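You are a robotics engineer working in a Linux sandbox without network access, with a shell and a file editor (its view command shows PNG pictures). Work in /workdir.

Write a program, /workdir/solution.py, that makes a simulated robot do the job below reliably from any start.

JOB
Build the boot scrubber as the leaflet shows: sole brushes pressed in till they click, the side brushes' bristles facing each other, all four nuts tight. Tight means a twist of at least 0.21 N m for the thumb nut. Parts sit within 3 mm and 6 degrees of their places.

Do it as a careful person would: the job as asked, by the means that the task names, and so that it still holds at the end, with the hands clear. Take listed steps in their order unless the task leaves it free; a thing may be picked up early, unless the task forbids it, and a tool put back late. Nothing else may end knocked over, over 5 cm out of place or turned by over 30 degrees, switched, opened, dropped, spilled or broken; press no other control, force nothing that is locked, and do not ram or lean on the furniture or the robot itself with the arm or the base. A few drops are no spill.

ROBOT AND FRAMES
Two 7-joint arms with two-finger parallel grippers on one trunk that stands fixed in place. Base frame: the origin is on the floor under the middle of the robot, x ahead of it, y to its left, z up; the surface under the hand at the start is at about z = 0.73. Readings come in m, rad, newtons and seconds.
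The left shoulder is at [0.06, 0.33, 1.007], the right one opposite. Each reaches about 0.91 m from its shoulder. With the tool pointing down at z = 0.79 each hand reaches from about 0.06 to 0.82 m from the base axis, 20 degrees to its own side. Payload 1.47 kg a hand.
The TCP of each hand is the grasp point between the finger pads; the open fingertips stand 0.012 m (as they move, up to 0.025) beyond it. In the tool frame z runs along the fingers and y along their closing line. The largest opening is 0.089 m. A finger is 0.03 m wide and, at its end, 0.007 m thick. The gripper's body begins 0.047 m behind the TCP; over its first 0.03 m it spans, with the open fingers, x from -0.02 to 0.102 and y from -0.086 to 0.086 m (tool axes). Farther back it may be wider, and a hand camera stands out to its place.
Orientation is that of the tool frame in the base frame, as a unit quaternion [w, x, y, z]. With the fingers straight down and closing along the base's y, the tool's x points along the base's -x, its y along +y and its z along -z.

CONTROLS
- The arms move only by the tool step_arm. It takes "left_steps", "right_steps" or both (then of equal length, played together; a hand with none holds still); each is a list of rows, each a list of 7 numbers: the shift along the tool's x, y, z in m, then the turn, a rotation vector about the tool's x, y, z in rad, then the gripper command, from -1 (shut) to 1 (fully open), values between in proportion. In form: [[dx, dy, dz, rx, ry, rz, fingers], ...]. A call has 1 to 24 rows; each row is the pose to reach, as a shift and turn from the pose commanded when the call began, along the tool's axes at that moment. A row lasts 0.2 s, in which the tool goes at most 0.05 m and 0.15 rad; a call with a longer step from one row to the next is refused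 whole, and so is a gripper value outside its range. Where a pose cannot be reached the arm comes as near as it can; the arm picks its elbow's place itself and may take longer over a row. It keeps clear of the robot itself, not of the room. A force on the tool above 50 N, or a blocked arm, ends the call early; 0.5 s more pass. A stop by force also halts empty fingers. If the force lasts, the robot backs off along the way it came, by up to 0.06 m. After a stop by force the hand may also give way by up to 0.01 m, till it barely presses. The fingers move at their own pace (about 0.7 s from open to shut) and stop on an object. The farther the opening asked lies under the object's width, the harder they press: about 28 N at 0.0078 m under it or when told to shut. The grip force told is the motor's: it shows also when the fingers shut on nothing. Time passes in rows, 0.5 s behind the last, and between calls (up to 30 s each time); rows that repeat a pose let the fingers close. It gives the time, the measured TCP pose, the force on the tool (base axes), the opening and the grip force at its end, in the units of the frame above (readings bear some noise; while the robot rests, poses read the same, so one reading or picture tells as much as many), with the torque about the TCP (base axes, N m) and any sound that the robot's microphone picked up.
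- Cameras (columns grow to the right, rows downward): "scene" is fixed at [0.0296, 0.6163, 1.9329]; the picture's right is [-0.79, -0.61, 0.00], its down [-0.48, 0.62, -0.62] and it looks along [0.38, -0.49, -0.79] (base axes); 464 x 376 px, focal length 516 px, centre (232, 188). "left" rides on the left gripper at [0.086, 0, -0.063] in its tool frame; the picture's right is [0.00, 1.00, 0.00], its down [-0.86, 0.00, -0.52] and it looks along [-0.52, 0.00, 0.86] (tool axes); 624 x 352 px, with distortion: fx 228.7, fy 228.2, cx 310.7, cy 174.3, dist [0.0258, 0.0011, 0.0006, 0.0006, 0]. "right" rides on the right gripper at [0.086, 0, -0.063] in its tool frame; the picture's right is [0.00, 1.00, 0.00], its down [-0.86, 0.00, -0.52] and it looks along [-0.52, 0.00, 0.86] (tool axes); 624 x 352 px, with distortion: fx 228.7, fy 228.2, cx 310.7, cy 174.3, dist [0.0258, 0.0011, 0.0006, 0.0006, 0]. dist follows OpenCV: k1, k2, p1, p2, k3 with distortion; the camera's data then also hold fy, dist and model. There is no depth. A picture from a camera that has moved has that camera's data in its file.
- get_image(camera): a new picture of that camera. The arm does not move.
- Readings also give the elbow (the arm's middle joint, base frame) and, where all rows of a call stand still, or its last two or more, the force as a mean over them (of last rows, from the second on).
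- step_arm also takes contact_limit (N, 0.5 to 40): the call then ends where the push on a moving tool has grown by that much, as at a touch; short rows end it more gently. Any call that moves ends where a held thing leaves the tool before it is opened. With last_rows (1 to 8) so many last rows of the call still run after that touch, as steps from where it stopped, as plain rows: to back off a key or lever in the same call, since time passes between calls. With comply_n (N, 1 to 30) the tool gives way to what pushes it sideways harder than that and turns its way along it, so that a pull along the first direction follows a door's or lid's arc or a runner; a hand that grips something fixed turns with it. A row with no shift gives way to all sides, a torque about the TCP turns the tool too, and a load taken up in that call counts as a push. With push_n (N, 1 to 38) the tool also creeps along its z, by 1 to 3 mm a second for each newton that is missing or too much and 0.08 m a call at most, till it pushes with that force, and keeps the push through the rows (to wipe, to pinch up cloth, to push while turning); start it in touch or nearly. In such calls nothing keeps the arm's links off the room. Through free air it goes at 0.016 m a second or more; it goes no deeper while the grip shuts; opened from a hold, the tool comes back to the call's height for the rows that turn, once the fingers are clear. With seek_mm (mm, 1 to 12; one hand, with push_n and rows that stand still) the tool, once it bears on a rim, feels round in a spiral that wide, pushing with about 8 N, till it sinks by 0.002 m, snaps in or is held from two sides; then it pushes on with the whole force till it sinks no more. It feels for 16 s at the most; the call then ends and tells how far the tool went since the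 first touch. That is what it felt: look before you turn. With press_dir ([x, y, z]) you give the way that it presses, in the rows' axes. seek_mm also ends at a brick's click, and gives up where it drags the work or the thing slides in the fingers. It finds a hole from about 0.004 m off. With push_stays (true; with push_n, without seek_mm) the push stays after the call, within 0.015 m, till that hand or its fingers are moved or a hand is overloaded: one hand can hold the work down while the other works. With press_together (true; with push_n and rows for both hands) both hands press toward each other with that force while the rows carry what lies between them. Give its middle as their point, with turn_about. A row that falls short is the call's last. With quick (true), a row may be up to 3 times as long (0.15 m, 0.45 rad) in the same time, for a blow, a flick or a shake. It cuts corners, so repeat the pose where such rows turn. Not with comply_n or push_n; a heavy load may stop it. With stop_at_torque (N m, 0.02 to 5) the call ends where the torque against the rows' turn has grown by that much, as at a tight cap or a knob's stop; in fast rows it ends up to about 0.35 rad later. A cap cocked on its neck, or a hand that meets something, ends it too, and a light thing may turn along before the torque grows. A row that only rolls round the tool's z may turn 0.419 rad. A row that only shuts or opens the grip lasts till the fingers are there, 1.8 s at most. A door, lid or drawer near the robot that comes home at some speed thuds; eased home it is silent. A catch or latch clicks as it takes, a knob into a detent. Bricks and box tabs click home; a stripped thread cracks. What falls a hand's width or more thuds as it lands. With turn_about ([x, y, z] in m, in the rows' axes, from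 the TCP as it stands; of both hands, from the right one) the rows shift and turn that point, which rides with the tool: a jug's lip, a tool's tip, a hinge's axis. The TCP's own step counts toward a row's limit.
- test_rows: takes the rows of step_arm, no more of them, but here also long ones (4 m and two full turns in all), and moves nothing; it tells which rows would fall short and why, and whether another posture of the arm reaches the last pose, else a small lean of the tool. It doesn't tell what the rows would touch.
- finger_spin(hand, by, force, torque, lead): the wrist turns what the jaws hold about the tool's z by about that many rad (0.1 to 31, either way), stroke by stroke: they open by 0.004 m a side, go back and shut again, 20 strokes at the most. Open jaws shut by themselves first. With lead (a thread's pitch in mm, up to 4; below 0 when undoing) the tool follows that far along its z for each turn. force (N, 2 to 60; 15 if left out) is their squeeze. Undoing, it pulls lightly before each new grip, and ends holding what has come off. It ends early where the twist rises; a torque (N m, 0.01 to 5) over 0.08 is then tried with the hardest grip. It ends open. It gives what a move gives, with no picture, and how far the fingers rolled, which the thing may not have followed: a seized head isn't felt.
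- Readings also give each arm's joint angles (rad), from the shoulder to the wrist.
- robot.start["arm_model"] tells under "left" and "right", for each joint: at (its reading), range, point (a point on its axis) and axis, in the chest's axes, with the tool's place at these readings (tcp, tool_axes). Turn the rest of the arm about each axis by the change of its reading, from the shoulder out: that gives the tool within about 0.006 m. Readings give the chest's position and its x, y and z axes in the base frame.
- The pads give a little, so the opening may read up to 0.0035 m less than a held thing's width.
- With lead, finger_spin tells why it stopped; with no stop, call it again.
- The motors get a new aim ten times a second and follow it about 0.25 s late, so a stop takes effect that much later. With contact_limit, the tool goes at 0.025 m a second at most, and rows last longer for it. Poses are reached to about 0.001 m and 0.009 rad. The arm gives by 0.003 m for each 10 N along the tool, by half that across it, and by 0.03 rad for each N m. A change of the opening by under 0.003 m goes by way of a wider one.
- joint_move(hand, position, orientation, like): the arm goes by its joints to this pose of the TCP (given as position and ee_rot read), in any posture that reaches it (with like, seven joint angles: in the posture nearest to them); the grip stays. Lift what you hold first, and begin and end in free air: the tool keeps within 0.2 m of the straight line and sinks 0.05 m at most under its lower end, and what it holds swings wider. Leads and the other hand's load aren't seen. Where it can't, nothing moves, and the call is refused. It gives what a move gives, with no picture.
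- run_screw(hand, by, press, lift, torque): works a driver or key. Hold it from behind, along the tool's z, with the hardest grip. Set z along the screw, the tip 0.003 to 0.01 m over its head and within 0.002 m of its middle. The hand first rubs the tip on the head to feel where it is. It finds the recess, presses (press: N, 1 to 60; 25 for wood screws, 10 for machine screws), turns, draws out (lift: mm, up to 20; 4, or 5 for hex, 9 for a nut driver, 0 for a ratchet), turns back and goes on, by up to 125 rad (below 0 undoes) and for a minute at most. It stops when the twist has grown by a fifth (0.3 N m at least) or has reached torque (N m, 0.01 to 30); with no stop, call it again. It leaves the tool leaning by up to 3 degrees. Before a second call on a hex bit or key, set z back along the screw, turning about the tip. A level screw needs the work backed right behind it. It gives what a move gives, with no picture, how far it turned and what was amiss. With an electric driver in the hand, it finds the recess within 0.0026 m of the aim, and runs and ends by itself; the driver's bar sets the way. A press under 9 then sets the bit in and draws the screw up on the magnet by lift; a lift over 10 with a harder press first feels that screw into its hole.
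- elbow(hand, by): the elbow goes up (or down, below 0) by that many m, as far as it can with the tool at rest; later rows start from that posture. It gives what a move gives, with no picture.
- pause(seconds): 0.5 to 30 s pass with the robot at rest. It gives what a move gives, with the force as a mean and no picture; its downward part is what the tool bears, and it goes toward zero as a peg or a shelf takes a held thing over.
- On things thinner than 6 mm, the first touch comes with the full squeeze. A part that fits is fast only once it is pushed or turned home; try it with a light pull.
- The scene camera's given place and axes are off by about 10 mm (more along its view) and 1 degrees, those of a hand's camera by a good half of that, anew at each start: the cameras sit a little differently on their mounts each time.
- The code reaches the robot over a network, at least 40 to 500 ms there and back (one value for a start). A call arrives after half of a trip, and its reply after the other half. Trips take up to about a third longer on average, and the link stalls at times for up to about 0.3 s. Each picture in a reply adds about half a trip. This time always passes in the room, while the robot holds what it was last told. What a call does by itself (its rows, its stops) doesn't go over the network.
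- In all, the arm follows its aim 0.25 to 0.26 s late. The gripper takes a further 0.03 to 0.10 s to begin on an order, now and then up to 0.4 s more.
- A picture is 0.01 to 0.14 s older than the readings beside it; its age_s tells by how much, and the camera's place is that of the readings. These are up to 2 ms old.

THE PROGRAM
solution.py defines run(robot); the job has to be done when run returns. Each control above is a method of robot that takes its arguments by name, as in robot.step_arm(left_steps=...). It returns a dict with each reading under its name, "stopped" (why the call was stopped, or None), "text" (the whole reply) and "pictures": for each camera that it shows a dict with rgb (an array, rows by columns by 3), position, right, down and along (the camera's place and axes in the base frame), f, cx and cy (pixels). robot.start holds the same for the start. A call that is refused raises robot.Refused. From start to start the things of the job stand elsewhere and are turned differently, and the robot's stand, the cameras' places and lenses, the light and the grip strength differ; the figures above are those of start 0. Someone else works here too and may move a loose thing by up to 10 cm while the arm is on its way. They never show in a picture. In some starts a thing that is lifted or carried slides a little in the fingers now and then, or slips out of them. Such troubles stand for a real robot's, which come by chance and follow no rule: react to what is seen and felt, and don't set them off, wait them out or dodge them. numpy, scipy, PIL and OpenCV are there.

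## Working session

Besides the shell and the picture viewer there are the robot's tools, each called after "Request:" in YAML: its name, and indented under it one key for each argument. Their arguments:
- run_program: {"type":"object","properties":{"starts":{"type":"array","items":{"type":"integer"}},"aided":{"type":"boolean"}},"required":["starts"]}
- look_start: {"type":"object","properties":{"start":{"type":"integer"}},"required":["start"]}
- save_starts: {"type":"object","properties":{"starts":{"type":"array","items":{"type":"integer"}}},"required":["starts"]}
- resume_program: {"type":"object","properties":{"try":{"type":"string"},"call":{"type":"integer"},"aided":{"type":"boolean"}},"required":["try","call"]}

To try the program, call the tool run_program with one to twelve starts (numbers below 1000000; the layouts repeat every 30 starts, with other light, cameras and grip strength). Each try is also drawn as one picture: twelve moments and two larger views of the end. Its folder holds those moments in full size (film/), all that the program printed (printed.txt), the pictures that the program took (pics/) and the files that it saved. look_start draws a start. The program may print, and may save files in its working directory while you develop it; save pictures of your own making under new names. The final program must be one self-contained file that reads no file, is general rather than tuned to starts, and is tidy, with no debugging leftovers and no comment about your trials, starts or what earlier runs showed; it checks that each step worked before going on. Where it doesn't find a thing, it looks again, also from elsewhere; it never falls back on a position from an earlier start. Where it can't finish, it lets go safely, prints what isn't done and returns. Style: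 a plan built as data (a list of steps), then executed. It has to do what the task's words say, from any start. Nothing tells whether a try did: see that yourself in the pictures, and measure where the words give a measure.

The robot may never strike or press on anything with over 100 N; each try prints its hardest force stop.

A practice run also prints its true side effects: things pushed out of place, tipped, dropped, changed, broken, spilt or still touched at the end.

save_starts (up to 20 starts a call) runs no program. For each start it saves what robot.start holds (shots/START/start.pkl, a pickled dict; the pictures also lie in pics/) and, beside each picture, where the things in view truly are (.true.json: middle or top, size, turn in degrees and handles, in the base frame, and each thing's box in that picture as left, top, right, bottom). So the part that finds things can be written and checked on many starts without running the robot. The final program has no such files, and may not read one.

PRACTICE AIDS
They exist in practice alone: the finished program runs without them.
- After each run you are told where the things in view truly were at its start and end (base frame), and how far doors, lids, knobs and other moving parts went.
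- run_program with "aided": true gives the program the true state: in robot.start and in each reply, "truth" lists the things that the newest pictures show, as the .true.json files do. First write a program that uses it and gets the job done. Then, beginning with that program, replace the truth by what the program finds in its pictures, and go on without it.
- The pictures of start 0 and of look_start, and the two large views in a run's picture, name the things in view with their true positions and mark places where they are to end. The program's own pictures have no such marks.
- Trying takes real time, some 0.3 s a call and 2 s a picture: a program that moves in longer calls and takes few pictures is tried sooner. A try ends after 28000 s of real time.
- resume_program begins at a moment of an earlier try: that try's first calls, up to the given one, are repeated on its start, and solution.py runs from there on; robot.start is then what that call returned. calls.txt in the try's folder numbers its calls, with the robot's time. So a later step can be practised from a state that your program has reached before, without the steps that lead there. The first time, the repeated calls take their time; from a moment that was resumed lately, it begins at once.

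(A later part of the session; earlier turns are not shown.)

```bash
cd /workdir; cat src/s6_work.py
```

```text
# -------------------------------------------------------------------- moving and looking round

HOVER = STUD_TOP + 0.03
HEADROOM = 0.012
SLIDE = 0.015  # how far a part may slide down in the fingers at a time
TOUR = [(0.03, 0.10, -1), (-0.08, 0.38, -1), (0.08, 0.31, 1), (-0.2, 0.08, 1), (-0.2, 0.33, 1)]
DETOURS = [(0, 0, 0), (0.07, 0.06, 0.7), (-0.03, -0.06, -0.7)]


def bend(start, goal, via, swivel, timing, count):
    """Poses along two straight legs; the tool turns during the share `timing` of the way."""
    corners = np.array([start[:2, 3], via, goal[:2, 3]])
    knots = np.cumsum(np.r_[0, length(np.diff(corners, axis=0)) + 0.001])
    shares = np.linspace(0, 1, count)
    turns, rest = ramp(shares, *timing)[:, None], turn_of(inverse(start) @ spin(-swivel * Z) @ goal)
    frames = np.tile(np.eye(4), (count, 1, 1))
    frames[:, :2, 3] = np.transpose([np.interp(shares * knots[-1], knots, corner) for corner in corners.T])
    frames[:, :3, :3] = (Rotation.from_rotvec(turns * swivel * Z).as_matrix() @ start[:3, :3]
                         @ Rotation.from_rotvec(turns * rest).as_matrix())
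    return frames


class Terrain:
    """A height map of the table, on which everything stands a little wider than it is."""

    PITCH = 0.003

    def __init__(self, station, solids):
        self.station, self.grid = station, level_grid(np.eye(4), (0, 1.2), span(0.9), 0, self.PITCH)
        self.floor, points = floor_height(station, self.grid), solids.skin(self.PITCH)
        heights = self.floor.copy()
        np.maximum.at(heights, self.cells(points), points[:, 2])
        self.heights = ndimage.maximum_filter(heights, 5)

    def cells(self, points):
        index = np.rint((points[..., :2] - self.grid[0, 0, :2]) / self.PITCH).astype(int)
        return tuple(np.moveaxis(np.clip(index, 0, np.array(self.floor.shape) - 1), -1, 0))

    def skim(self, frames, outline):
        """The poses at the heights at which an outline just clears everything."""
        points = outline @ frames[:, :3, :3].swapaxes(1, 2) + frames[:, None, :3, 3]
        frames[:, 2, 3] += SLIDE + 0.002 + (self.heights[self.cells(points)] - points[..., 2]).max(1)
        return frames

    def hazard(self, track):
        """How badly a part would fare if it fell on this track: from a height, near the edge, onto others."""
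        cells = self.cells(track)
        near_edge = ramp(carry(inverse(self.station), track)[:, 0], -0.02, -0.22)
        on_others = self.heights[cells] > self.floor[cells] + 0.012
        harm = (track[:, 2] - self.floor[cells]) * (1 + 3 * near_edge + 2 * on_others)
        return length(np.diff(track, axis=0)) @ (harm[1:] + harm[:-1])


class Bench:
    """What is known of the table, and how the arms move over it and look at it."""

    def __init__(self, robot):
        self.robot, self.arms = robot, [Arm(robot, 'left'), Arm(robot, 'right')]
        self.station, self.leaflet, self.done, self.loose = None, Solids(), [], []
        self.astray = []  # parts where they left the fingers, till they are seen again
        self.parked, self.tours, self.shunned = set(), 0, []

    def built(self, steps=None):
        return (STUD_SOLIDS + bundle(step.kind.solids.at(step.seat) for step in steps or self.done)).at(self.station)

    def clutter(self, without=None):
        return self.built() + bundle(part.solids for part in self.loose if part is not without)

    def planner(self):
        fixed = (FITTINGS + WALLS).at(self.station) + self.leaflet + self.built()
        return Planner(self.arms, self.station, fixed, self.loose, self.shunned)

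    def view(self, arm, reply):
        return View(arm, reply['pictures'][arm.name], bundle(each.solids() for each in self.arms))

    def look(self, arm):
        return self.view(arm, self.robot.get_image(camera=arm.name))

    def has_room(self, arm, frame, room):
        """Whether the arm reaches a pose with that much room between its hand and the walls."""
        walls = Solids() if self.station is None else WALLS.at(self.station) + self.leaflet
        return clearance(walls, carry(frame, arm.outline())) > room and arm.chain.solve(frame) is not None

    def raised(self, arm, frame, level):
        """A pose within reach over the given one, in which the hand and its load are above a level."""
        frame = shifted(frame, max(0, level - carry(frame, arm.outline())[:, 2].min()) * Z)
        inward = unit((arm.chain.shoulder - frame[:3, 3]) * [1, 1, 0])
        for pull, way, roll in itertools.product((0, 0.01, 0.02, 0.04, 0.07, 0.1, 0.15),
                                                 (inward, Y, -inward, unit(inward + Y)), (0, 0.3, -0.3)):
            target = shifted(frame, pull * way) @ spin(roll * Z)
            if self.has_room(arm, target, 0.025):
                return target
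        raise Setback(f'the {arm.name} hand cannot get up from there')

    def rise(self, arm):
        """Goes straight up as far as there is room, and on to the height for travelling."""
        top, lifted = self.raised(arm, arm.aim, HOVER), arm.aim
        for height in np.arange(top[2, 3] - arm.aim[2, 3], 0.001, -0.01)[::-1]:
            if self.has_room(arm, shifted(arm.aim, height * Z), 0.025):
                lifted = shifted(arm.aim, height * Z)
            elif lifted is not arm.aim:
                break
        for target in (lifted, top):
            if not np.allclose(target, arm.aim, atol=0.002):
                arm.line(target, step=0.02, settle=1)

    def is_free(self, arm, postures):
        """Whether the hand and its load keep clear of everything as the joints pass through postures."""
        obstacles = TRUNK + bundle(other.solids() + other.load() for other in self.arms if other is not arm)
        if self.station is not None:
            obstacles = obstacles + FLOORS.at(self.station) + self.planner().obstacles()
        outline, rooms = arm.outline(), []
        for first, second in itertools.pairwise(postures):
            for angles in np.linspace(first, second, 2 + int(np.abs(second - first).max() / 0.12)):
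                frame = arm.chain.forward(angles)[0]
                rooms.append(clearance(obstacles.near(carry(frame, -0.1 * Z), 0.26), carry(frame, outline)))
        return min(rooms) > min(0.022, rooms[0] - 0.004, rooms[-1] - 0.004)

    def routes(self, arm, target):
        """Lists of poses that end at the target, the more direct ones first."""
        hub = np.array([0.42, arm.side * 0.15, 0])
        yield [target]
        for level, inset in ((HOVER + 0.06, 0), (HOVER + 0.03, 0.1), (HOVER + 0.16, 0), (HOVER + 0.12, 0.16)):
            first, last = (self.raised(arm, shifted(frame, inset * unit((hub - frame[:3, 3]) * [1, 1, 0])), level)
                           for frame in (arm.aim, target))
            yield from ([first, target], [last, target], [first, last, target])
        for yaw in (0, 1.5, -1.5, 2.5):
            yield [first, pose(hub + 1.12 * Z, downward(np.pi + yaw)), last, target]

    def swing(self, arm, target):
        arm.raise_elbow()
        refusals = 0
        for route in self.routes(arm, target):
            postures = [arm.chain.solve(frame) for frame in route]
            if all(angles is not None for angles in postures) and self.is_free(arm, [arm.angles] + postures):
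                self.parked.discard(arm)
                if all(arm.swing(frame, angles) for frame, angles in zip(route, postures)):
                    return
                refusals += 1
                if refusals > 5:
                    break
        raise Setback(f'the {arm.name} arm has no free way')

    def park(self, arm):
        if arm not in self.parked:
            self.swing(arm, arm.rest)
            self.parked.add(arm)

    def travel(self, arm, target):
        for other in self.arms:
            if other is not arm:
                self.park(other)
        self.swing(arm, target)

    def low_ways(self, arm, goal):
        """Lists of poses that skim over the table to above a goal, the least hazardous first."""
        start, outline = arm.aim, arm.outline()
        postures = [arm.chain.solve(frame) for frame in (start, goal)]
        if any(angles is None for angles in postures):
            return
        rough = (postures[1] - postures[0])[[0, 6]] @ np.sign(arm.chain.forward(postures[0])[2][[0, 6], 2])
        swivel = rough + np.angle(complex(*goal[:2, 1]) / complex(*start[:2, 1]) * np.exp(-1j * rough))
        unknown = bundle(box(span(0.12, x), span(0.12, y), span(0.001, z + 0.02))
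                         for x, y, z in (part.middle for part in self.astray))
        terrain = Terrain(self.station, FITTINGS.at(self.station) + self.leaflet + self.clutter() + unknown)
        vias = level_grid(self.station, (-0.2, 0.15), span(0.42), 0, 0.04)[..., :2].reshape(-1, 2)
        legs = length(vias - start[:2, 3]) + length(vias - goal[:2, 3])

        def hazard(way):
            frames = terrain.skim(bend(start, goal, way[0], swivel, way[2], 32), outline[::2])
            return terrain.hazard(np.r_[[start], frames, [goal]][:, :3] @ np.r_[arm.held.middle, 1])

        ways = [(via, leg, timing) for via, leg in zip(vias, legs) if leg < legs.min() + 0.3
                for timing in ((0, 0.5), (0.1, 0.9), (0.5, 1))]
        for via, leg, timing in sorted(ways, key=hazard)[:120]:
            count = 4 + int(max(leg / 0.008, (abs(swivel) + angle(start[:3, 2], goal[:3, 2])) / np.ptp(timing) / 0.07))
            frames = terrain.skim(bend(start, goal, via, swivel, timing, count), outline)
            frames[:, 2, 3] = ndimage.minimum_filter1d(ndimage.maximum_filter1d(frames[:, 2, 3], 7), 5)
            frames[-1, 2, 3] = max(frames[-1, 2, 3], goal[2, 3])
            yield frames

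    def can_follow(self, arm, frames):
        """Whether the arm gets through a list of poses, while its elbow drifts aside as it will."""
        chain, angles = arm.chain, arm.angles
        obstacles = WALLS.at(self.station) + bundle(other.solids() for other in self.arms if other is not arm)
        for frame in frames:
            angles = chain.approach(angles, frame, may_swivel=True)
            if (angles is None or chain.room(angles) < 0.1 or abs(angles[Chain.SWIVEL]) > 1.3
                    or not 0.13 < chain.stretch(frame) < 0.642 or clearance(obstacles, chain.forearm(angles)) < 0.08
                    or clearance(obstacles + TRUNK, carry(frame, HAND_SKIN)) < 0.004):
                return False
        return True

    def ferry(self, arm, goal):
        """Carries a part to above a goal, low over the table so that it cannot fall far."""
        self.account(self.done)
        for way in self.low_ways(arm, goal):
            frames = [between(first, second, share) for first, second in itertools.pairwise(way)
                      for count in [1 + int(length(second[:3, 3] - first[:3, 3]) / 0.04)]
                      for share in np.arange(1, count + 1) / count]
            if self.can_follow(arm, [way[0]] + frames):
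                if arm.line(way[0], step=0.008, touch=15) and arm.follow(frames, touch=8):
                    return arm.raise_elbow()
                arm.held = Part(arm.held.kind, shifted(arm.held.pose, -SLIDE * arm.pose[2, :3]))
                raise Setback(f'the {arm.held.kind.name} has slid, or met something on its way')
        self.rise(arm)
        self.travel(arm, self.raised(arm, goal, HOVER))

    def looks(self, arm, stops):
        """Pictures from poses given as x, y, z, yaw and pitch, each drawn in to where the arm reaches."""
        views, shoulder = [], arm.chain.shoulder[:2]
        if arm.opening < OPEN:
            arm.grip(OPEN)
        for x, y, z, yaw, pitch in stops:
            outward = [x, y] - shoulder
            place = shoulder + unit(outward) * np.clip(length(outward), 0.27, 0.62 if pitch else 0.66)
            with contextlib.suppress(Setback):
                self.travel(arm, self.raised(arm, pose([*place, z], downward(yaw, pitch)), HOVER))
                views.append(self.look(arm))
        return views

    def circle(self, arm, point):
        """Close pictures of a point from all round."""
        x, y, _ = point
        bearing = heading(point - arm.chain.shoulder)
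        return self.looks(arm, [(x, y, 0.93, bearing + arm.side * (0.6 + 1.7 * k), 0) for k in range(4)])

    def tour(self, arm):
        """Pictures of the arm's half of the table, from other places on each round."""
        ahead, aside, swivel = DETOURS[self.tours % len(DETOURS)]
        return self.looks(arm, [(*carry(self.station, [x + ahead, arm.side * (y + aside), 1.0]),
                                 arm.side * (facing * np.pi / 2 + swivel), 0.3) for x, y, facing in TOUR])

    def find_station(self, views):
        """Finds the base, calibrates both cameras on it and finds all the parts."""
        for arm in self.arms:
            arm.gain = white_balance([view for view in views if view.arm is arm])
        self.station = find_plate(views)
        if self.station is None:
            raise Setback("the scrubber's base is not in sight")
        self.leaflet = LEAFLET.grown(0.04).at(self.station @ leaflet_frame(0.205, 0, 0))
        stations, survey = [], []
        for arm in self.arms:
            close, wide = self.circle(arm, self.station[:3, 3]), self.tour(arm)
            if min(len(close), len(wide)) < 3:
                raise Setback(f'the {arm.name} camera could not be brought over the base')
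            stations.append(calibrate(arm, close, wide + [view for view in views if view.arm is arm], self.station))
            survey += close + wide
        if length(stations[0][:3, 3] - stations[1][:3, 3]) > 0.002:
            raise Setback('the two cameras disagree about the base')
        self.station = between(*stations, 0.5)
        self.leaflet = find_leaflet(survey, self.station)
        self.find_loose(survey, [])

    def follow_station(self, views):
        """Moves the station's frame where the pictures show that the base has been pushed."""
        others = self.clutter() + bundle(arm.load() for arm in self.arms)
        stays, moved = (fit(views, BASE_EDGES, self.station, PLATE * Z, ON_FLOOR, reaches, others=others)
                        for reaches in ((), (0.005, 0.003, 0.002, 0.001)))
        if moved[1] > max(0.45, stays[1] + 0.1) and moved[2] > 30:
            self.station = moved[0]

    def account(self, fitted):
        """Forgets where parts left the fingers, unless one of their kind is still missing."""
        parts = fitted + [part for part in self.loose if part.score > 0.55] + [arm.held for arm in self.arms if arm.held]
        self.astray = [part for part in self.astray if sum(other.kind is part.kind for other in parts) < part.kind.count]

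    def find_loose(self, views, fitted):
        """Brings the list of loose parts up to date, given the steps whose parts are fitted."""
        built = self.built(fitted) + self.leaflet + WALLS.at(self.station)
        for kind in KINDS:
            count = kind.count - sum(step.kind is kind for step in fitted)
< truncated lines 275-308 >
...f.view(arm, self.robot.start) for arm in self.arms]
        for attempt in range(4):
            try:
                return self.find_station(views)
            except Setback as setback:
                print(f'Looking again: {setback}.')
                self.tours += 1
                views = [view for arm in self.arms for view in self.looks(
                    arm, [(0.5, arm.side * y, 1.12, 0.3 * attempt - arm.side * np.pi / 2, 0) for y in (0.0, 0.2)])]
        raise Setback("the scrubber's base was not found")

    def grab(self, move, tool):
        """Goes along the fingers to a pose and shuts them on the part; else it draws back."""
        arm, name, outlook = move.arm, move.part.kind.name, move.arm.aim
        arm.move = move
        if not (arm.line(tool @ pose(-0.035 * Z), step=0.005, touch=6) and arm.line(arm.exact(tool), step=0.004, touch=6)):
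            arm.line(outlook, step=0.01)
            raise Setback(f'the fingers met something on their way to the {name}')
        arm.grip(0)
        if not arm.holds_squarely():
            arm.grip(move.opening)
            arm.line(outlook, step=0.01)
            raise Setback(f'the fingers did not close on the {name}')
        lag = (inverse(arm.pose) @ tool)[:3, 3] * [1, 0, 1]
        arm.held = Part(move.part.kind, pose(lag) @ inverse(move.grasp.tool))

    def take(self, move):
        """Looks closely at a part and grips it. A part that is hidden from there is gripped where it was last seen."""
        arm, kind = move.arm, move.part.kind
        outlook = move.hold @ move.grasp.tool @ pose(-LOOK_BACK * Z)
        self.travel(arm, self.raised(arm, outlook, HOVER))
        arm.opening = move.opening
        arm.line(outlook, settle=3)
        views, others = [self.look(arm)], self.clutter(without=move.part)
        seen = Part(kind, move.hold)
        if others.hide(views[0].camera[:3, 3], carry(move.hold, kind.skin)).mean() < 0.8:
            seen = seen.sought(views, LYING_THERE if kind is BAR and seen.is_toppled else NEARLY_THERE, others)
            if seen.score < 0.35 or (move.is_final and seen.lacks_ends(views, others)):
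                raise Setback(f'the {kind.name} is not where it was seen')
            if kind is NUT and seen.tilt < 0.16 and seen.upturned.sought(views, NEARLY_THERE, others).score > seen.score + 0.05:
                raise Setback('the thumb nut lies the other way up')
        self.grab(move, seen.pose @ move.grasp.tool)
        self.loose.remove(move.part)

    def hand_over(self, giver, move):
        """Passes the part to the other arm, whose move this is."""
        self.bring(giver, move.hold, 0.0)
        tool, taker = giver.pose @ giver.held.pose @ move.grasp.tool, move.arm
        taker.grip(move.opening)
        self.swing(taker, tool @ pose(-LOOK_BACK * Z))
        self.grab(move, tool)
        self.let_go(giver)
        giver.line(giver.aim @ pose(-LOOK_BACK * Z), step=0.01)
        self.park(giver)

    def regard(self, arm):
        """Takes a picture to see whether the part has slid in the fingers, and returns it."""
        view, held, kind = self.look(arm), arm.held, arm.held.kind
        stiffness = stiffness_of(IN_HAND, view.tool[:3, :3])
        fits = []
        for slide, along in itertools.product(np.arange(-0.005, SLIDE + 0.001, 0.005), either_way(0.004) if kind is BAR else [0]):
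            frame, *match = fit([view], kind.close_edges, shifted(view.tool @ held.pose @ pose(along * X), -slide * Z),
                                kind.middle, stiffness, (0.003, 0.002, 0.0015, 0.001), kind.solids)
            fits.append((carry(inverse(view.tool) @ frame, kind.middle) - held.middle, *match))
        shift, score, evidence = max(fits, key=lambda each: each[1] - 5 * (kind is BAR) * length(each[0]))
        if not arm.holds_squarely() or (score < 0.25 and evidence > 10):
            raise Setback(f'the {kind.name} sits askew in the fingers')
        if score > 0.4 and kind is BAR and abs((inverse(held.pose) @ CAMERA)[0, 3]) > 0.078:  # its end face shows
            along = shift @ held.pose[:3, 0]
            arm.held = Part(kind, held.pose @ pose((along - np.clip(along, *span(0.0005))) * X))
        elif score > 0.4 and abs(shift[2]) > 0.0035 and kind not in (SOLE, BAR):  # those show their depth too poorly
            arm.held = Part(kind, shifted(held.pose, shift * [1, 0, 1]))
        return view

    def bring(self, arm, goal, height):
        """Carries the held part to some height over a goal."""
        self.ferry(arm, arm.tool_for(goal, height))
        arm.line(arm.tool_for(goal, height), step=0.004, settle=1, touch=3)
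        if arm.is_empty():
            raise Setback(f'the {arm.held.kind.name} is no longer in the fingers')

    def part_with(self, arm):
        self.astray.append(Part(arm.held.kind, arm.pose @ arm.held.pose))
        arm.held = None

    def let_go(self, arm):
        arm.grip(max(arm.move.grasp.width, arm.gap) + 0.0065)
        arm.aim = arm.pose.copy()
        self.part_with(arm)

    def set_aside(self, arm, place, goal):
        self.bring(arm, goal, HEADROOM)
        arm.sink(HEADROOM + 3 * SLIDE)
        self.let_go(arm)
        self.loose.append(Part(place.kind, place.pose, 1.0))
        self.rise(arm)

    def draw_out(self, drag):
        arm = drag.arm
        self.shunned.append((arm, drag.tool))
        self.travel(arm, self.raised(arm, drag.tool, HOVER))
        arm.grip(0)
        if arm.line(shifted(drag.tool, LOOK_BACK * Z), step=0.005, touch=6) and arm.line(
                shifted(drag.tool, 0.005 * Z), step=0.005, touch=6):
            arm.sink(0.012)
            arm.line(shifted(arm.aim, -0.0015 * Z), touch=10)
            arm.line(shifted(arm.aim, drag.shift), step=0.004, touch=12)
            self.astray.append(Part(drag.part.kind, shifted(drag.part.pose, drag.shift)))
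        self.rise(arm)

    def click_in(self, arm, step, goal):
        """Lowers a sole brush and presses it into its pocket. Tells whether it clicked."""
        for reach in (3, 3, 5):
            arm.sink(arm.height_over(goal) + 0.008)
            if not arm.has_clicked():
                arm.press(20, seek=reach)
            if not arm.has_clicked() and arm.height_over(goal) < step.past:
                arm.press(28)
            if arm.has_clicked():
                return True
            arm.line(shifted(arm.aim, 0.003 * Z), step=0.003)
        return False

    def slide_in(self, arm, step, goal):
        """Lowers a part, the robot feeling round for the way wherever it catches. Tells whether it went in."""
        for reach in (3, 3, 3, 5):
            arm.sink(arm.height_over(goal) + 0.008)
            if step.kind is NUT or arm.height_over(goal) > step.past:
                arm.press(5 if step.kind.is_round else 3, seek=reach)
            if arm.height_over(goal) + step.proud < step.past:
                if arm.height_over(goal) > 0.001 and step.kind is not NUT:
                    arm.press(8)
                return True
            arm.line(shifted(arm.aim, 0.002 * Z), step=0.003)
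        return False

    def insert(self, arm, step, goal):
        goal, above = inverse(self.station) @ goal, step.rise - step.proud + HEADROOM
        self.bring(arm, self.station @ goal, above)
        arm.sounds -= CLICKS
        for _ in range(2):
            self.follow_station([self.regard(arm)])
            arm.line(arm.tool_for(self.station @ goal, above), step=0.002, touch=3)
            arm.line(arm.exact(arm.tool_for(self.station @ goal, above - 0.005)), step=0.0015, touch=3)
            if (self.click_in if step.kind is SOLE else self.slide_in)(arm, step, self.station @ goal):
                return self.let_go(arm)
            arm.line(shifted(arm.aim, (above - arm.height_over(self.station @ goal)) * Z), step=0.004, settle=1)
        raise Setback(f'the {step.kind.name} does not go in')

    def on_seat(self, step, views):
        """How far above its seat the pictures show the step's part, or None if it is not there."""
        kind, seat = step.kind, self.station @ step.seat
        if len(views) < (3 if kind is BAR else 1):
            return None
        edges, starts = kind.edges, [shifted(seat, height * Z) for height in np.arange(0, 1.6 * step.proud + 0.001, 0.004)]
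        if kind is BAR:  # either end may be riding on its bracket
            edges, starts = np.array(BAR_TOP), [seat @ pose(0.07 * abs(pitch) * Z, turn(pitch * Y)) for pitch in either_way(0.15)]
        frame, score, _ = max((fit(views, edges, start, kind.middle, ON_SEAT, (0.003, 0.002, 0.0015), kind.solids, self.clutter())
                               for start in starts), key=lambda result: result[1])
        x, y, height = carry(frame, kind.middle) - carry(seat, kind.middle)
        is_there = np.hypot(x, y) < 0.003 and angle(frame[:3, 2], Z) < 0.1 and -0.004 < height < 0.0025 + 1.6 * step.proud
        return height if is_there and score > {BAR: 0.65, NUT: 0.28}.get(kind, 0.42) else None

    def check(self, step, arm):
        """Looks at a fitted part; at a bar from all round, since edge on it hides whether one end is up."""
        self.rise(arm)
        views = self.circle(arm, carry(self.station, step.seat[:3, 3] / 2)) if step.kind is BAR else [self.look(arm)]
        if self.on_seat(step, views) is None:
            raise Setback(f'the {step.kind.name} is not seen in its place')

    def tighten(self, step, arm=None):
        """Runs a nut down its stud and tightens it, starting from any arm unless one is there."""
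        seat, grasp = self.station @ step.seat, GRASPS[NUT][0]
        if arm is None:
            arm, frame = self.planner().handiest(Part(NUT, seat), grasp)
            self.travel(arm, shifted(frame @ grasp.tool, LOOK_BACK * Z))
            arm.grip(grasp.width + 0.016)
        is_tight = False
        for _ in range(8):
            height = self.on_seat(step, [self.look(arm)])
            if height is None:
                raise Setback('the thumb nut is not on its stud')
            if is_tight and height < 0.0015:
                return self.rise(arm)
            facing = downward(heading(-arm.pose[:, 0]))
            arm.opening = grasp.width + 0.012
            arm.line(arm.exact(pose(carry(seat, grasp.tool[:3, 3] + max(height, 0) * Z), facing)), step=0.004, settle=1)
            is_tight = 'twist' in arm.call('finger_spin', hand=arm.name, by=16, torque=TWIST, lead=THREAD_PITCH)
            arm.aim, arm.opening = arm.pose.copy(), arm.gap
        raise Setback('the thumb nut does not run down')

    @contextlib.contextmanager
    def trying(self, tool, arm):
        """Remembers a pose of the tool at which something went wrong, so that the next try differs."""
        self.shunned.append((arm, tool))
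        yield
        self.shunned.pop()

    def advance(self, step):
        """Makes the next move toward a step. Tells whether that completes it."""
        self.free_hands()
        move = self.planner().choose(step)
        if isinstance(move, Drag):
            self.draw_out(move)
            return self.take_stock(step)
        with self.trying(move.hold @ move.grasp.tool, move.arm):
            self.take(move)
        if move.onward:
            self.hand_over(move.arm, move.onward)
            move = move.onward
        with self.trying(move.goal @ move.grasp.tool, move.arm):
            if not move.is_final:
                self.set_aside(move.arm, move.place, move.goal)
                return False
            self.insert(move.arm, step, move.goal)
        (self.tighten if step.kind is NUT else self.check)(step, move.arm)
        return True

    def free_hands(self):
        """Brings both hands up, after setting aside what they still hold."""
        for arm in self.arms:
            if arm.held and arm.is_empty():
                self.part_with(arm)
            if not arm.held:
                self.rise(arm)
        for arm in self.arms:
            if arm.held:
                self.park(next(other for other in self.arms if other is not arm))
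                self.set_aside(arm, *self.planner().shelter(arm))

    def take_stock(self, step):
        """Looks everything over. Tells whether the step is complete after all."""
        self.free_hands()
        for _ in range(2):
            views = self.survey()
            is_there = self.on_seat(step, best_views(views, carry(self.station, step.seat[:3, 3]), 4)) is not None
            self.find_loose(views, self.done + [step] * is_there)
            if all(part.kind is not step.kind for part in self.astray):
                break
        if is_there and step.kind is NUT:
            self.tighten(step)
        return is_there

    def press_home(self, step):
        """Presses on a sole brush in its pocket with shut fingers."""
        arm, frame = self.planner().handiest(Part(SOLE, self.station @ step.seat), PRESS)
        self.travel(arm, self.raised(arm, frame @ PRESS.tool, HOVER))
        arm.grip(0)
        arm.line(frame @ PRESS.tool, step=0.005, touch=6)
        arm.sink(0.012)
        arm.press(25)
        self.rise(arm)

    def secure_soles(self, step):
        """Presses the sole brushes again if one did not click, or if a catch was heard to let go."""
        if any('pop' in arm.sounds for arm in self.arms) or (
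                step.kind is SOLE and not any(arm.has_clicked() for arm in self.arms)):
            for fitted in self.done + [step]:
                if fitted.kind is SOLE:
                    self.press_home(fitted)
        for arm in self.arms:
            arm.sounds.clear()

    def carry_out(self, step):
        is_known = True
        for _ in range(ROUNDS):
            try:
                if (self.advance if is_known else self.take_stock)(step):
                    self.secure_soles(step)
                    self.done.append(step)
                    return self.account(self.done)
                is_known = not is_known
            except Setback as setback:
                print(f'Setback with the {step.text}: {setback}.')
                is_known = False
        raise Setback(f'the {step.text} failed again and again')

    def leave(self):
        """Takes both hands out of the way, after putting down what they hold."""
        for _ in range(3):
            with contextlib.suppress(Setback):
                self.free_hands()
        for arm in self.arms:
            with contextlib.suppress(Setback):
                if arm.held:
                    arm.sink(arm.pose[2, 3] - TABLE)
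                    self.let_go(arm)
                    self.rise(arm)
                self.park(arm)


def run(robot):
    job = Job(robot)
    try:
        job.begin()
        for step in PLAN:
            job.carry_out(step)
    except Setback as setback:
        print(f'Stopped: {setback}.')
    job.leave()
    missing = [step.text for step in PLAN if step not in job.done]
    print('Not done: ' + '; '.join(missing) + '.' if missing else 'The boot scrubber is built.')
```

```bash
cd /workdir; sed -n 268,312p src/s6_work.py; cat src/s4_parts.py
```

```text
        self.astray = [part for part in self.astray if sum(other.kind is part.kind for other in parts) < part.kind.count]

    def find_loose(self, views, fitted):
        """Brings the list of loose parts up to date, given the steps whose parts are fitted."""
        built = self.built(fitted) + self.leaflet + WALLS.at(self.station)
        for kind in KINDS:
            count = kind.count - sum(step.kind is kind for step in fitted)
            known = [confirmed(part, views, self.station, built) for part in self.loose if part.kind is kind]
            if sum(part.score > 0.55 for part in known) != count:
                known = find_parts(kind, count, views, self.station, built, self.loose + self.astray)
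            self.loose = [part for part in self.loose if part.kind is not kind] + known
        self.account(fitted)

    def survey(self):
        """Pictures of the whole table, and close ones of the place where a part was last let go."""
        self.tours += 1
        views = []
        for arm in self.arms:
            views += self.tour(arm)
            for part in self.astray[-1:]:
                if (part.middle[1] > 0) == (arm.side > 0):
                    views += self.circle(arm, part.middle)
        self.follow_station(views)
        return views


# ---------------------------------------------------------------------------------- the work

NEARLY_THERE = stiffness_of([0.004, 0.004, 0.0005, 0.01, 0.01, 0.03])
LYING_THERE = stiffness_of([0.004, 0.004, 0.0005, 0.05, 0.05, 0.03])
ON_SEAT = stiffness_of([0.0008, 0.0008, 0.003, 0.02, 0.02, 0.02])
IN_HAND = [0.003, 0.0004, 0.004, 0.003, 0.02, 0.004]
TWIST, THREAD_PITCH = 0.3, 1.25
ROUNDS = 16


class Job(Bench):
    """Carries out the steps of the plan."""

    def begin(self):
        views = [self.view(arm, self.robot.start) for arm in self.arms]
        for attempt in range(4):
            try:
                return self.find_station(views)
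            except Setback as setback:


# ------------------------------------------------------------------------ finding the parts

def is_red(rgb):
    red, green, _, total = channels(rgb)
    return ramp((red - green) / total, 0.16, 0.22) * ramp(red, 65, 90)


def is_brown(rgb):
    red, green, _, total = channels(rgb)
    return ramp((red - green) / total, 0.04, 0.08) * ramp(green, 75, 55) * ramp(red, 135, 110)


def is_black(rgb):
    red, green, blue, total = channels(rgb)
    return ramp(total, 200, 140) * ramp(np.abs(red - blue) / total, 0.12, 0.07) * ramp((green - red) / total, 0.07, 0.04)


def is_wood(rgb):
    return ramp(rgb[..., 0] - rgb[..., 2], 20, 120)


def is_white(rgb):
    red, _, blue, total = channels(rgb)
    return ramp(rgb.min(-1), 110, 150) * ramp(np.abs(red - blue) / total, 0.09, 0.05)


def is_steel(rgb):
    total = channels(rgb)[3]
    return ramp(total, 240, 300) * ramp(np.ptp(rgb, axis=-1) / total, 0.07, 0.04)


@dataclass(eq=False)
class Sign:
    """A patch of colour that gives a part away, and the ways in which the part may rest there."""
    kind: Kind
    test: object
    patch: Solids
    spot: tuple
    height: float
    rests: list
    least: float


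def rests(rolls, turns):
    return [turn(2 * np.pi * k / turns * Z) @ turn(np.radians(roll) * X) for roll in rolls for k in range(turns)]


def strip(half_length, half_width):
    return box(span(half_length), span(half_width), span(1))


SIGNS = [
    Sign(SOLE, is_brown, strip(0.057, 0.016), (0, 0, 0.029), 0.028, rests([0], 1) + rests([90], 2), 0.3),
    Sign(SOLE, is_wood, strip(0.06, 0.009), (0, 0.018, 0.009), 0.036, rests([90], 2), 0.25),
    Sign(SIDE, is_black, strip(0.085, 0.012), (0, 0.025, 0.02), 0.025, rests([0, 90], 2), 0.15),
    Sign(SIDE, is_wood, strip(0.095, 0.013), (0, 0, 0.04), 0.04, rests([0], 2), 0.1),
    Sign(SIDE, is_wood, strip(0.095, 0.02), (0, -0.013, 0.02), 0.051, rests([-90], 1) + rests([-65], 2), 0.3),
    Sign(BAR, is_white, strip(0.07, 0.003), (0, 0, 0.047), 0.047, rests([0], 1), 0.2),
    Sign(BAR, is_white, strip(0.07, 0.003), (0, 0, 0.047), 0.034, rests([35, 58], 2), 0.2),
    Sign(BAR, is_steel, strip(0.07, 0.024), (0, 0, 0.024), 0.008, rests([90], 1) + rests([68], 2), 0.3),
    Sign(SLEEVE, is_white, cylinder(0.01, span(1)), (0, 0, 0.045), 0.045, rests([0], 1), 0.25),
    Sign(SLEEVE, is_white, strip(0.0225, 0.007), (0, 0, 0.0225), 0.016, [turn(np.pi / 2 * Y)], 0.25),
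    Sign(NUT, is_red, cylinder(0.013, span(1)), (0, 0, 0.0105), 0.012, rests([0, 180], 1) + rests([25], 6) + rests([65, 90], 10), 0.15)]
# Along which lines, given by y and z, a long part has a telling colour, and what of it may hide them.
STRIPES = {SOLE: (is_brown, [(0, 0.032)], SOLE_BLOCK), SIDE: (is_black, [(0.03, 0.02)], SIDE_BLOCK),
           BAR: (is_steel, [(0, 0.0481), (0, -0.0001), (0.0031, 0.024), (-0.0031, 0.024)], BAR.solids)}
COATS = {SOLE: (is_wood, is_brown), SIDE: (is_wood, is_black), BAR: (is_steel,)}  # of each of their boxes
PERCHES = (0.0, 0.02, 0.04, 0.06, 0.08, 0.1)  # how far above the floor a part may have come to rest
# How else a long part may lie: off the middle of its sign, with one end up, or leaning to one side.
MISHAPS = ([pose(shift * X) for shift in span(0.018)] + [spin(pitch * Y) for pitch in either_way(0.12, 0.3, 0.5)[1:]]
           + [spin(roll * X) for roll in span(0.4)])
ANYHOW = stiffness_of([0.002] * 3 + [0.05] * 3)
ON_FLOOR = stiffness_of([0.01, 0.01, 1e-6, 1e-6, 1e-6, 0.1])


@dataclass(eq=False)
class Part:
    kind: Kind
    pose: np.ndarray
    score: float = 0.0

    @property
    def middle(self):
        return carry(self.pose, self.kind.middle)

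    @property
    def solids(self):
        return self.kind.solids.at(self.pose)

    @property
    def tilt(self):
        return angle(self.pose[:3, 2], Z)

    @property
    def is_toppled(self):
        return self.tilt > 0.9

    @property
    def edges(self):
        return self.kind.lying_edges if self.is_toppled else self.kind.edges

    @property
    def upturned(self):
        return Part(self.kind, self.pose @ pose(2 * self.kind.middle * Z, turn(np.pi * Y)), self.score)

    def refit(self, views, stiffness, reaches, others):
        kind = self.kind
        frame, score, _ = fit(views, self.edges, self.pose, kind.middle, stiffness, reaches, kind.solids,
                              others.near(self.middle, 0.2))
        return Part(kind, frame, score * (0.7 + 0.3 * colour_shown(*STRIPES[kind], frame, views)) if kind in STRIPES else score)

    def sought(self, views, stiffness, others):
        """The part fitted afresh. Its long edges would match just as well if it had shifted along them."""
        ends_show = not self.kind.is_round and (self.kind is not BAR or len(views) > 2)
        shifts = either_way(0.008, 0.016) if ends_show else [0.0]
        fits = [Part(self.kind, self.pose @ pose(shift * X)).refit(views, stiffness, (0.004, 0.003, 0.002, 0.0015), others)
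                for shift in shifts]
        return max(fits, key=lambda part: part.score + 0.04 * (part is fits[0]))

    def lacks_ends(self, views, others):
        """Whether the pictures ought to show a brush's ends and do not."""
        _, score, evidence = fit(views, self.edges[np.abs(self.edges[:, 3]) < 0.7], self.pose, self.kind.middle, ANYHOW, (),
                                 self.kind.solids, others)
        return self.kind in (SOLE, SIDE) and score < 0.3 and evidence > 10


def colour_shown(test, lines, body, frame, views):
    """How well the pictures show a stripe of colour on a long part in some pose."""
    points, shares = carry(frame, [[x, y, z] for y, z in lines for x in np.linspace(-0.05, 0.05, 14)]), []
    for view in views:
        pixels, seen = view.project(points)
        seen &= ~(view.blockers + body.at(frame)).hide(view.camera[:3, 3], points)
        shares.extend(test(view.colours(pixels[None]))[0][seen])
    return ramp(np.mean(shares), 0, 0.3) if shares else 0.5


def floor_height(station, points):
    local = carry(inverse(station), points)
    height = np.full(local.shape[:-1], TABLE)
    for (xs, ys), level in ((BOARD_SPAN, BOARD), (PLATE_SPAN, PLATE)):
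        height[(local[..., 0] > xs[0]) & (local[..., 0] < xs[1]) & (np.abs(local[..., 1]) < ys[1])] = level
    return height


def best_views(views, point, count):
    """The nearest pictures that show a point."""
    showing = [view for view in views if view.project(point[None])[1][0]
               and not view.blockers.hide(view.camera[:3, 3], point[None])[0]]
    return sorted(showing, key=lambda view: length(view.camera[:3, 3] - point))[:count]


def likelihood(points, clues):
    """How likely a part is at some points, given the places where those of its kind were last."""
    distance = np.min([length((points - clue)[..., :2]) for clue in clues], 0) if clues else 0
    return 1 - 0.3 * ramp(distance, 0.12, 0.2)


def spots_of(sign, views, station, perch, clues):
    """Frames under the places where the sign shows best, if it stands on a perch of some height."""
    pitch, reach = 0.002, sign.patch.halves[0, 0] + 0.014
    grid = level_grid(np.eye(4), (-0.29, 0.4), span(0.62), 0, ZOOM * pitch)
    points = carry(station, grid)
    points[..., 2] = floor_height(station, points) + perch + sign.height
    yaws = [0.0] if sign.patch.rounds[0] else np.arange(36) * np.pi / 36
    inner, outer = sign.patch, sign.patch.grown(0.008)
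    share = np.prod(inner.halves[0, :2]) / np.prod(outer.halves[0, :2])
    score, frame = best_match(consensus(views, points, sign.test), grid, {
        yaw: (stencil(inner, yaw, reach, pitch) - stencil(outer, yaw, reach, pitch)) / (1 - share) for yaw in yaws})
    cells = finer(grid)
    score *= likelihood(carry(station, cells), clues) ** 2
    for _ in range(sign.kind.count + 6):
        if score.max() < sign.least:
            break
        found = frame(peak(score))
        yield shifted(station @ found, (floor_height(np.eye(4), found[:3, 3]) + perch) * Z)
        score[outer.at(found).grown(0.004).distance(cells.reshape(-1, 3)).reshape(score.shape) < 0] = 0


def coat_shown(kind, frames, views, masks):
    """For many poses of a long part, how well the pictures show the colours of its long faces."""
    normals, score = np.repeat([Y, -Y, Z, -Z], 6, 0), 1
    for frame, half, test in zip(kind.solids.frames, kind.solids.halves, COATS[kind]):
        own = carry(frame, half * (normals + np.outer(np.tile(np.linspace(-0.95, 0.95, 6), 4), X)))
        is_bare, turns = kind.solids.distance(own + 0.002 * normals) > 0, frames[:, :3, :3].swapaxes(1, 2)
        points, outward = own[is_bare] @ turns + frames[:, None, :3, 3], normals[is_bare] @ turns
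        shown = count = 0
        for view in views:
            pixels, seen = view.project(points)
            seen &= (outward * (view.camera[:3, 3] - points)).sum(2) > 0.04
            shown += (cv2.remap(masks[view, test], pixels.astype(np.float32), None, cv2.INTER_LINEAR) * seen).sum(1)
            count += seen.sum(1)
        score = score * (0.1 + shown / (count + 6))
    return score


def leaning_parts(kind, clue, views, station, others):
    """Guesses at a long part that leans steeply near a clue, from a random search by its colours."""
    views, random = best_views(views, clue, 9), np.random.default_rng(0)
    masks = {(view, test): view.mask(test, others) for view in views for test in COATS[kind]}

    def rate(guesses):
        """Poses and scores for rows of x, y, perch, yaw, pitch and roll."""
        frames, middles = np.tile(np.eye(4), (len(guesses), 1, 1)), guesses[:, :3].copy()
        frames[:, :3, :3] = Rotation.from_euler('ZYX', guesses[:, 3:]).as_matrix()
        middles[:, 2] += floor_height(station, middles) + np.abs(frames[:, 2, :3]) @ np.ptp(kind.skin, axis=0) / 2
        frames[:, :3, 3] = middles - frames[:, :3, :3] @ kind.middle
        return frames, coat_shown(kind, frames, views, masks) * (others.distance(middles) > 0.003)

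    low, high = np.r_[clue[:2] - 0.14, -0.01, -np.pi, 0.25, -np.pi], np.r_[clue[:2] + 0.14, 0.05, np.pi, 1.25, np.pi]
    guesses = random.uniform(low, high, (40, 500, 6))
    guesses = np.array([lot[rate(lot)[1].argmax()] for lot in guesses])
    for scale in np.geomspace(1, 0.1, 14):
        lots = guesses[:, None] + scale * random.normal(0, [0.015, 0.015, 0.01, 0.2, 0.15, 0.4], (40, 40, 6))
        lots[..., 2::2], lots[:, 0] = np.clip(lots[..., 2::2], low[2::2], high[2::2]), guesses
        guesses = lots[np.arange(40), rate(lots.reshape(-1, 6))[1].reshape(40, 40).argmax(1)]
    parts = []
    for part in sorted((Part(kind, *rated) for rated in zip(*rate(guesses))), key=lambda part: -part.score):
        if all(length(part.middle - other.middle) > 0.03 or angle(part.pose[:3, 1], other.pose[:3, 1]) > 0.7 for other in parts):
            parts.append(part)
    return parts[:3]


def shaken(part, views, others):
    """The best fit that random jumps from a rough guess lead to."""
    views, random, best = best_views(views, part.middle, 6), np.random.default_rng(0), Part(part.kind, part.pose)
    for jump in range(60 if views else 0):
        frame = twisted(best.pose, min(jump, 1) * random.normal(0, [0.008] * 3 + [0.13] * 3), best.middle)
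        trial = Part(part.kind, frame).refit(views, ANYHOW, (0.008, 0.005, 0.005, 0.003, 0.002), others)
        best = max(best, trial, key=lambda each: each.score)
        if best.score > 0.65:
            break
    return best.sought(views, ANYHOW, others) if views else best


def identify(sign, spot, views, station, others):
    """The part in that pose which explains the pictures of a spot best."""
    kind, views = sign.kind, best_views(views, carry(spot, sign.height * Z), 6)
    if not views:
        return Part(kind, spot)
    loose = stiffness_of([0.002, 0.002, 0.001] + [0.1 if kind.is_round else 0.02] * 3)

    def tried(rest, change=np.eye(4)):
        frame = spot @ change @ pose(rotation=rest) @ pose(-np.array(sign.spot))
        guess = Part(kind, shifted(frame, (spot[2, 3] - carry(frame, kind.skin)[:, 2].min()) * Z))
        return guess.refit(views, loose, (0.008, 0.005, 0.003), others), rest

    guesses = []
    for rest in sign.rests:
        guesses.append(tried(rest))
        if kind.is_round and guesses[-1][0].score > 0.75:
            break
    guesses.sort(key=lambda guess: -guess[0].score)
    if guesses[0][0].score < 0.15:
        return guesses[0][0]
    if not kind.is_round and guesses[0][0].score < 0.7:
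        guesses += [tried(rest, change) for _, rest in guesses[:2] for change in MISHAPS]
        guesses.sort(key=lambda guess: -guess[0].score)
    best = max((guess.refit(views, loose, (0.005, 0.003, 0.003, 0.002, 0.0015), others) for guess, _ in guesses[:3]),
               key=lambda guess: guess.score)
    if not kind.is_round:
        best = best.sought(views, stiffness_of([0.002] * 3 + [0.08, 0.03, 0.03], best.pose[:3, :3]), others)
    return settled(best, views, station, others)


def settled(part, views, station, others):
    """The part laid squarely on its floor, unless the pictures show that it leans or rests on something."""
    if part.kind is NUT:  # its knob looks much the same on the other side
        rival = Part(NUT, part.upturned.pose @ pose(-0.0025 * Z)).refit(views, ANYHOW, (0.004, 0.003, 0.002, 0.0015), others)
        part = rival if rival.score > part.score + 0.02 else part
    elif part.kind is not SOLE and part.tilt > np.pi / 2:  # these are the same either way up
        part = part.upturned
    kind, up = part.kind, part.pose[:3, 2]
    if kind.is_round:
        across = unit(np.cross(Z, up)) if abs(up[2]) < 0.995 else station[:3, 1]
        across = unit(across - up * (across @ up))
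        part = Part(kind, pose(part.pose[:3, 3], np.c_[np.cross(across, up), across, up]), part.score)
    top = max((sign * axis for axis in part.pose[:3, :3].T for sign in (1, -1)), key=lambda axis: axis[2])
    level = twisted(part.pose, np.r_[0, 0, 0, angle(top, Z) * unit(np.cross(top, Z))], part.middle)
    points = carry(level, kind.skin)
    gap = (points[:, 2] - floor_height(station, points)).min()
    if angle(top, Z) > (0.16 if kind.is_round or kind is BAR else 0.06) or gap > 0.004:
        return part
    level = Part(kind, shifted(level, -gap * (gap > -0.004) * Z)).refit(views, ON_FLOOR, (0.003, 0.002, 0.0015), others)
    return level if level.score > part.score - 0.1 else part


def confirmed(part, views, station, others):
    """A part that was seen or let go earlier, fitted afresh to new pictures."""
    views = best_views(views, part.middle, 6)
    if not views:
        return Part(part.kind, part.pose)
    loose = stiffness_of([0.002, 0.002, 0.001, 0.02, 0.02, 0.02])
    fits = [part.sought(views, loose, others)]
    if not part.kind.is_round and fits[0].score < 0.6:
        fits += [Part(part.kind, part.pose @ change).refit(views, loose, (0.005, 0.003, 0.002, 0.0015), others)
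                 for change in MISHAPS]
    return settled(max(fits, key=lambda each: each.score), views, station, others)


def overlap(first, second):
    points = np.r_[carry(second.pose, second.kind.skin), second.solids.frames[:, :3, 3]]
    return clearance(first.solids, points) < -0.003 or length(first.middle - second.middle) < 0.012


def plausibility(part, views, station, others, loose):
    """A real part cuts into nothing, rests on something and shows in several pictures."""
    points = carry(part.pose, part.kind.skin)
    if np.mean(others.distance(points) < -0.001) > 0.09 or clearance(others, part.middle[None]) < 0:
        return 0.0
    floors = FLOORS.at(station)
    supports = floors + FITTINGS.at(station) + others + bundle(other.solids for other in loose)
    doubts = [clearance(floors, points) < -0.0035, clearance(supports, points) > 0.005,
              len(best_views(views, part.middle, 3)) < 3]
    return 0.8 ** sum(doubts)


def find_parts(kind, count, views, station, others, earlier):
    """Up to `count` parts of a kind that are not among the `others`, the best seen first.

    `earlier` lists parts of all kinds where they were last known to be.
    """
    found, clues = [], [part.middle for part in earlier if part.kind is kind]

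    def taken():
        return others + bundle(part.solids for part in found if part.score > 0.6)

    def candidates():
        for perch, sign in itertools.product(PERCHES if earlier else PERCHES[:2], SIGNS):
            for spot in spots_of(sign, views, station, perch, clues) if sign.kind is kind else ():
                if clearance(taken(), carry(spot, [0.8 * sign.height * Z])) > 0:
                    yield identify(sign, spot, views, station, others)
        for clue in clues[::-1] if kind in COATS else ():
            for guess in leaning_parts(kind, clue, views, station, taken()):
                yield shaken(guess, views, others)

    def weigh(part):
        part.score *= likelihood(part.middle, clues) * plausibility(part, views, station, others, earlier)
        rivals = [other for other in found if overlap(other, part)]
        if part.score > max([0.4] + [rival.score for rival in rivals]):
            found[:] = [other for other in found if other not in rivals] + [part]

    for candidate in candidates() if count else ():
        weigh(candidate)
        if sum(part.score > 0.6 for part in found) >= count:
            break
    for former in earlier:
        if count and former.kind is kind:
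            weigh(confirmed(former, views, station, others))
    return sorted(found, key=lambda part: -part.score)[:count]


def leaflet_frame(x, y, yaw):
    return pose([x, y, TABLE], turn(yaw * Z) @ turn(LEAFLET_LEAN * Y))


def find_leaflet(views, station):
    """The leaflet that stands behind the base, from the white margins of its foot and sides."""
    def margins(out):
        half = LEAFLET_WIDTH / 2
        return ([[0, y, -out] for y in np.linspace(-half, half, 14)[1:-1]]
                + [[0, y, z] for y in span(half + out) for z in np.linspace(0.02, 0.2, 8)])

    frames = np.array([station @ leaflet_frame(*place) for place in itertools.product(
        np.arange(0.17, 0.25, 0.008), np.arange(-0.08, 0.081, 0.008), np.arange(-0.24, 0.25, 0.03))])
    points = np.array(margins(-0.006) + margins(0.006)) @ frames[:, :3, :3].swapaxes(1, 2) + frames[:, None, :3, 3]
    score = 0
    for view in views:
        pixels, seen = view.project(points)
        inside, outside = np.split(ramp(view.colours(pixels).min(-1), 90, 150), 2, axis=1)
        score = score + ((inside - outside) * np.logical_and(*np.split(seen, 2, axis=1))).sum(1)
    return LEAFLET.at(frames[score.argmax()])
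```

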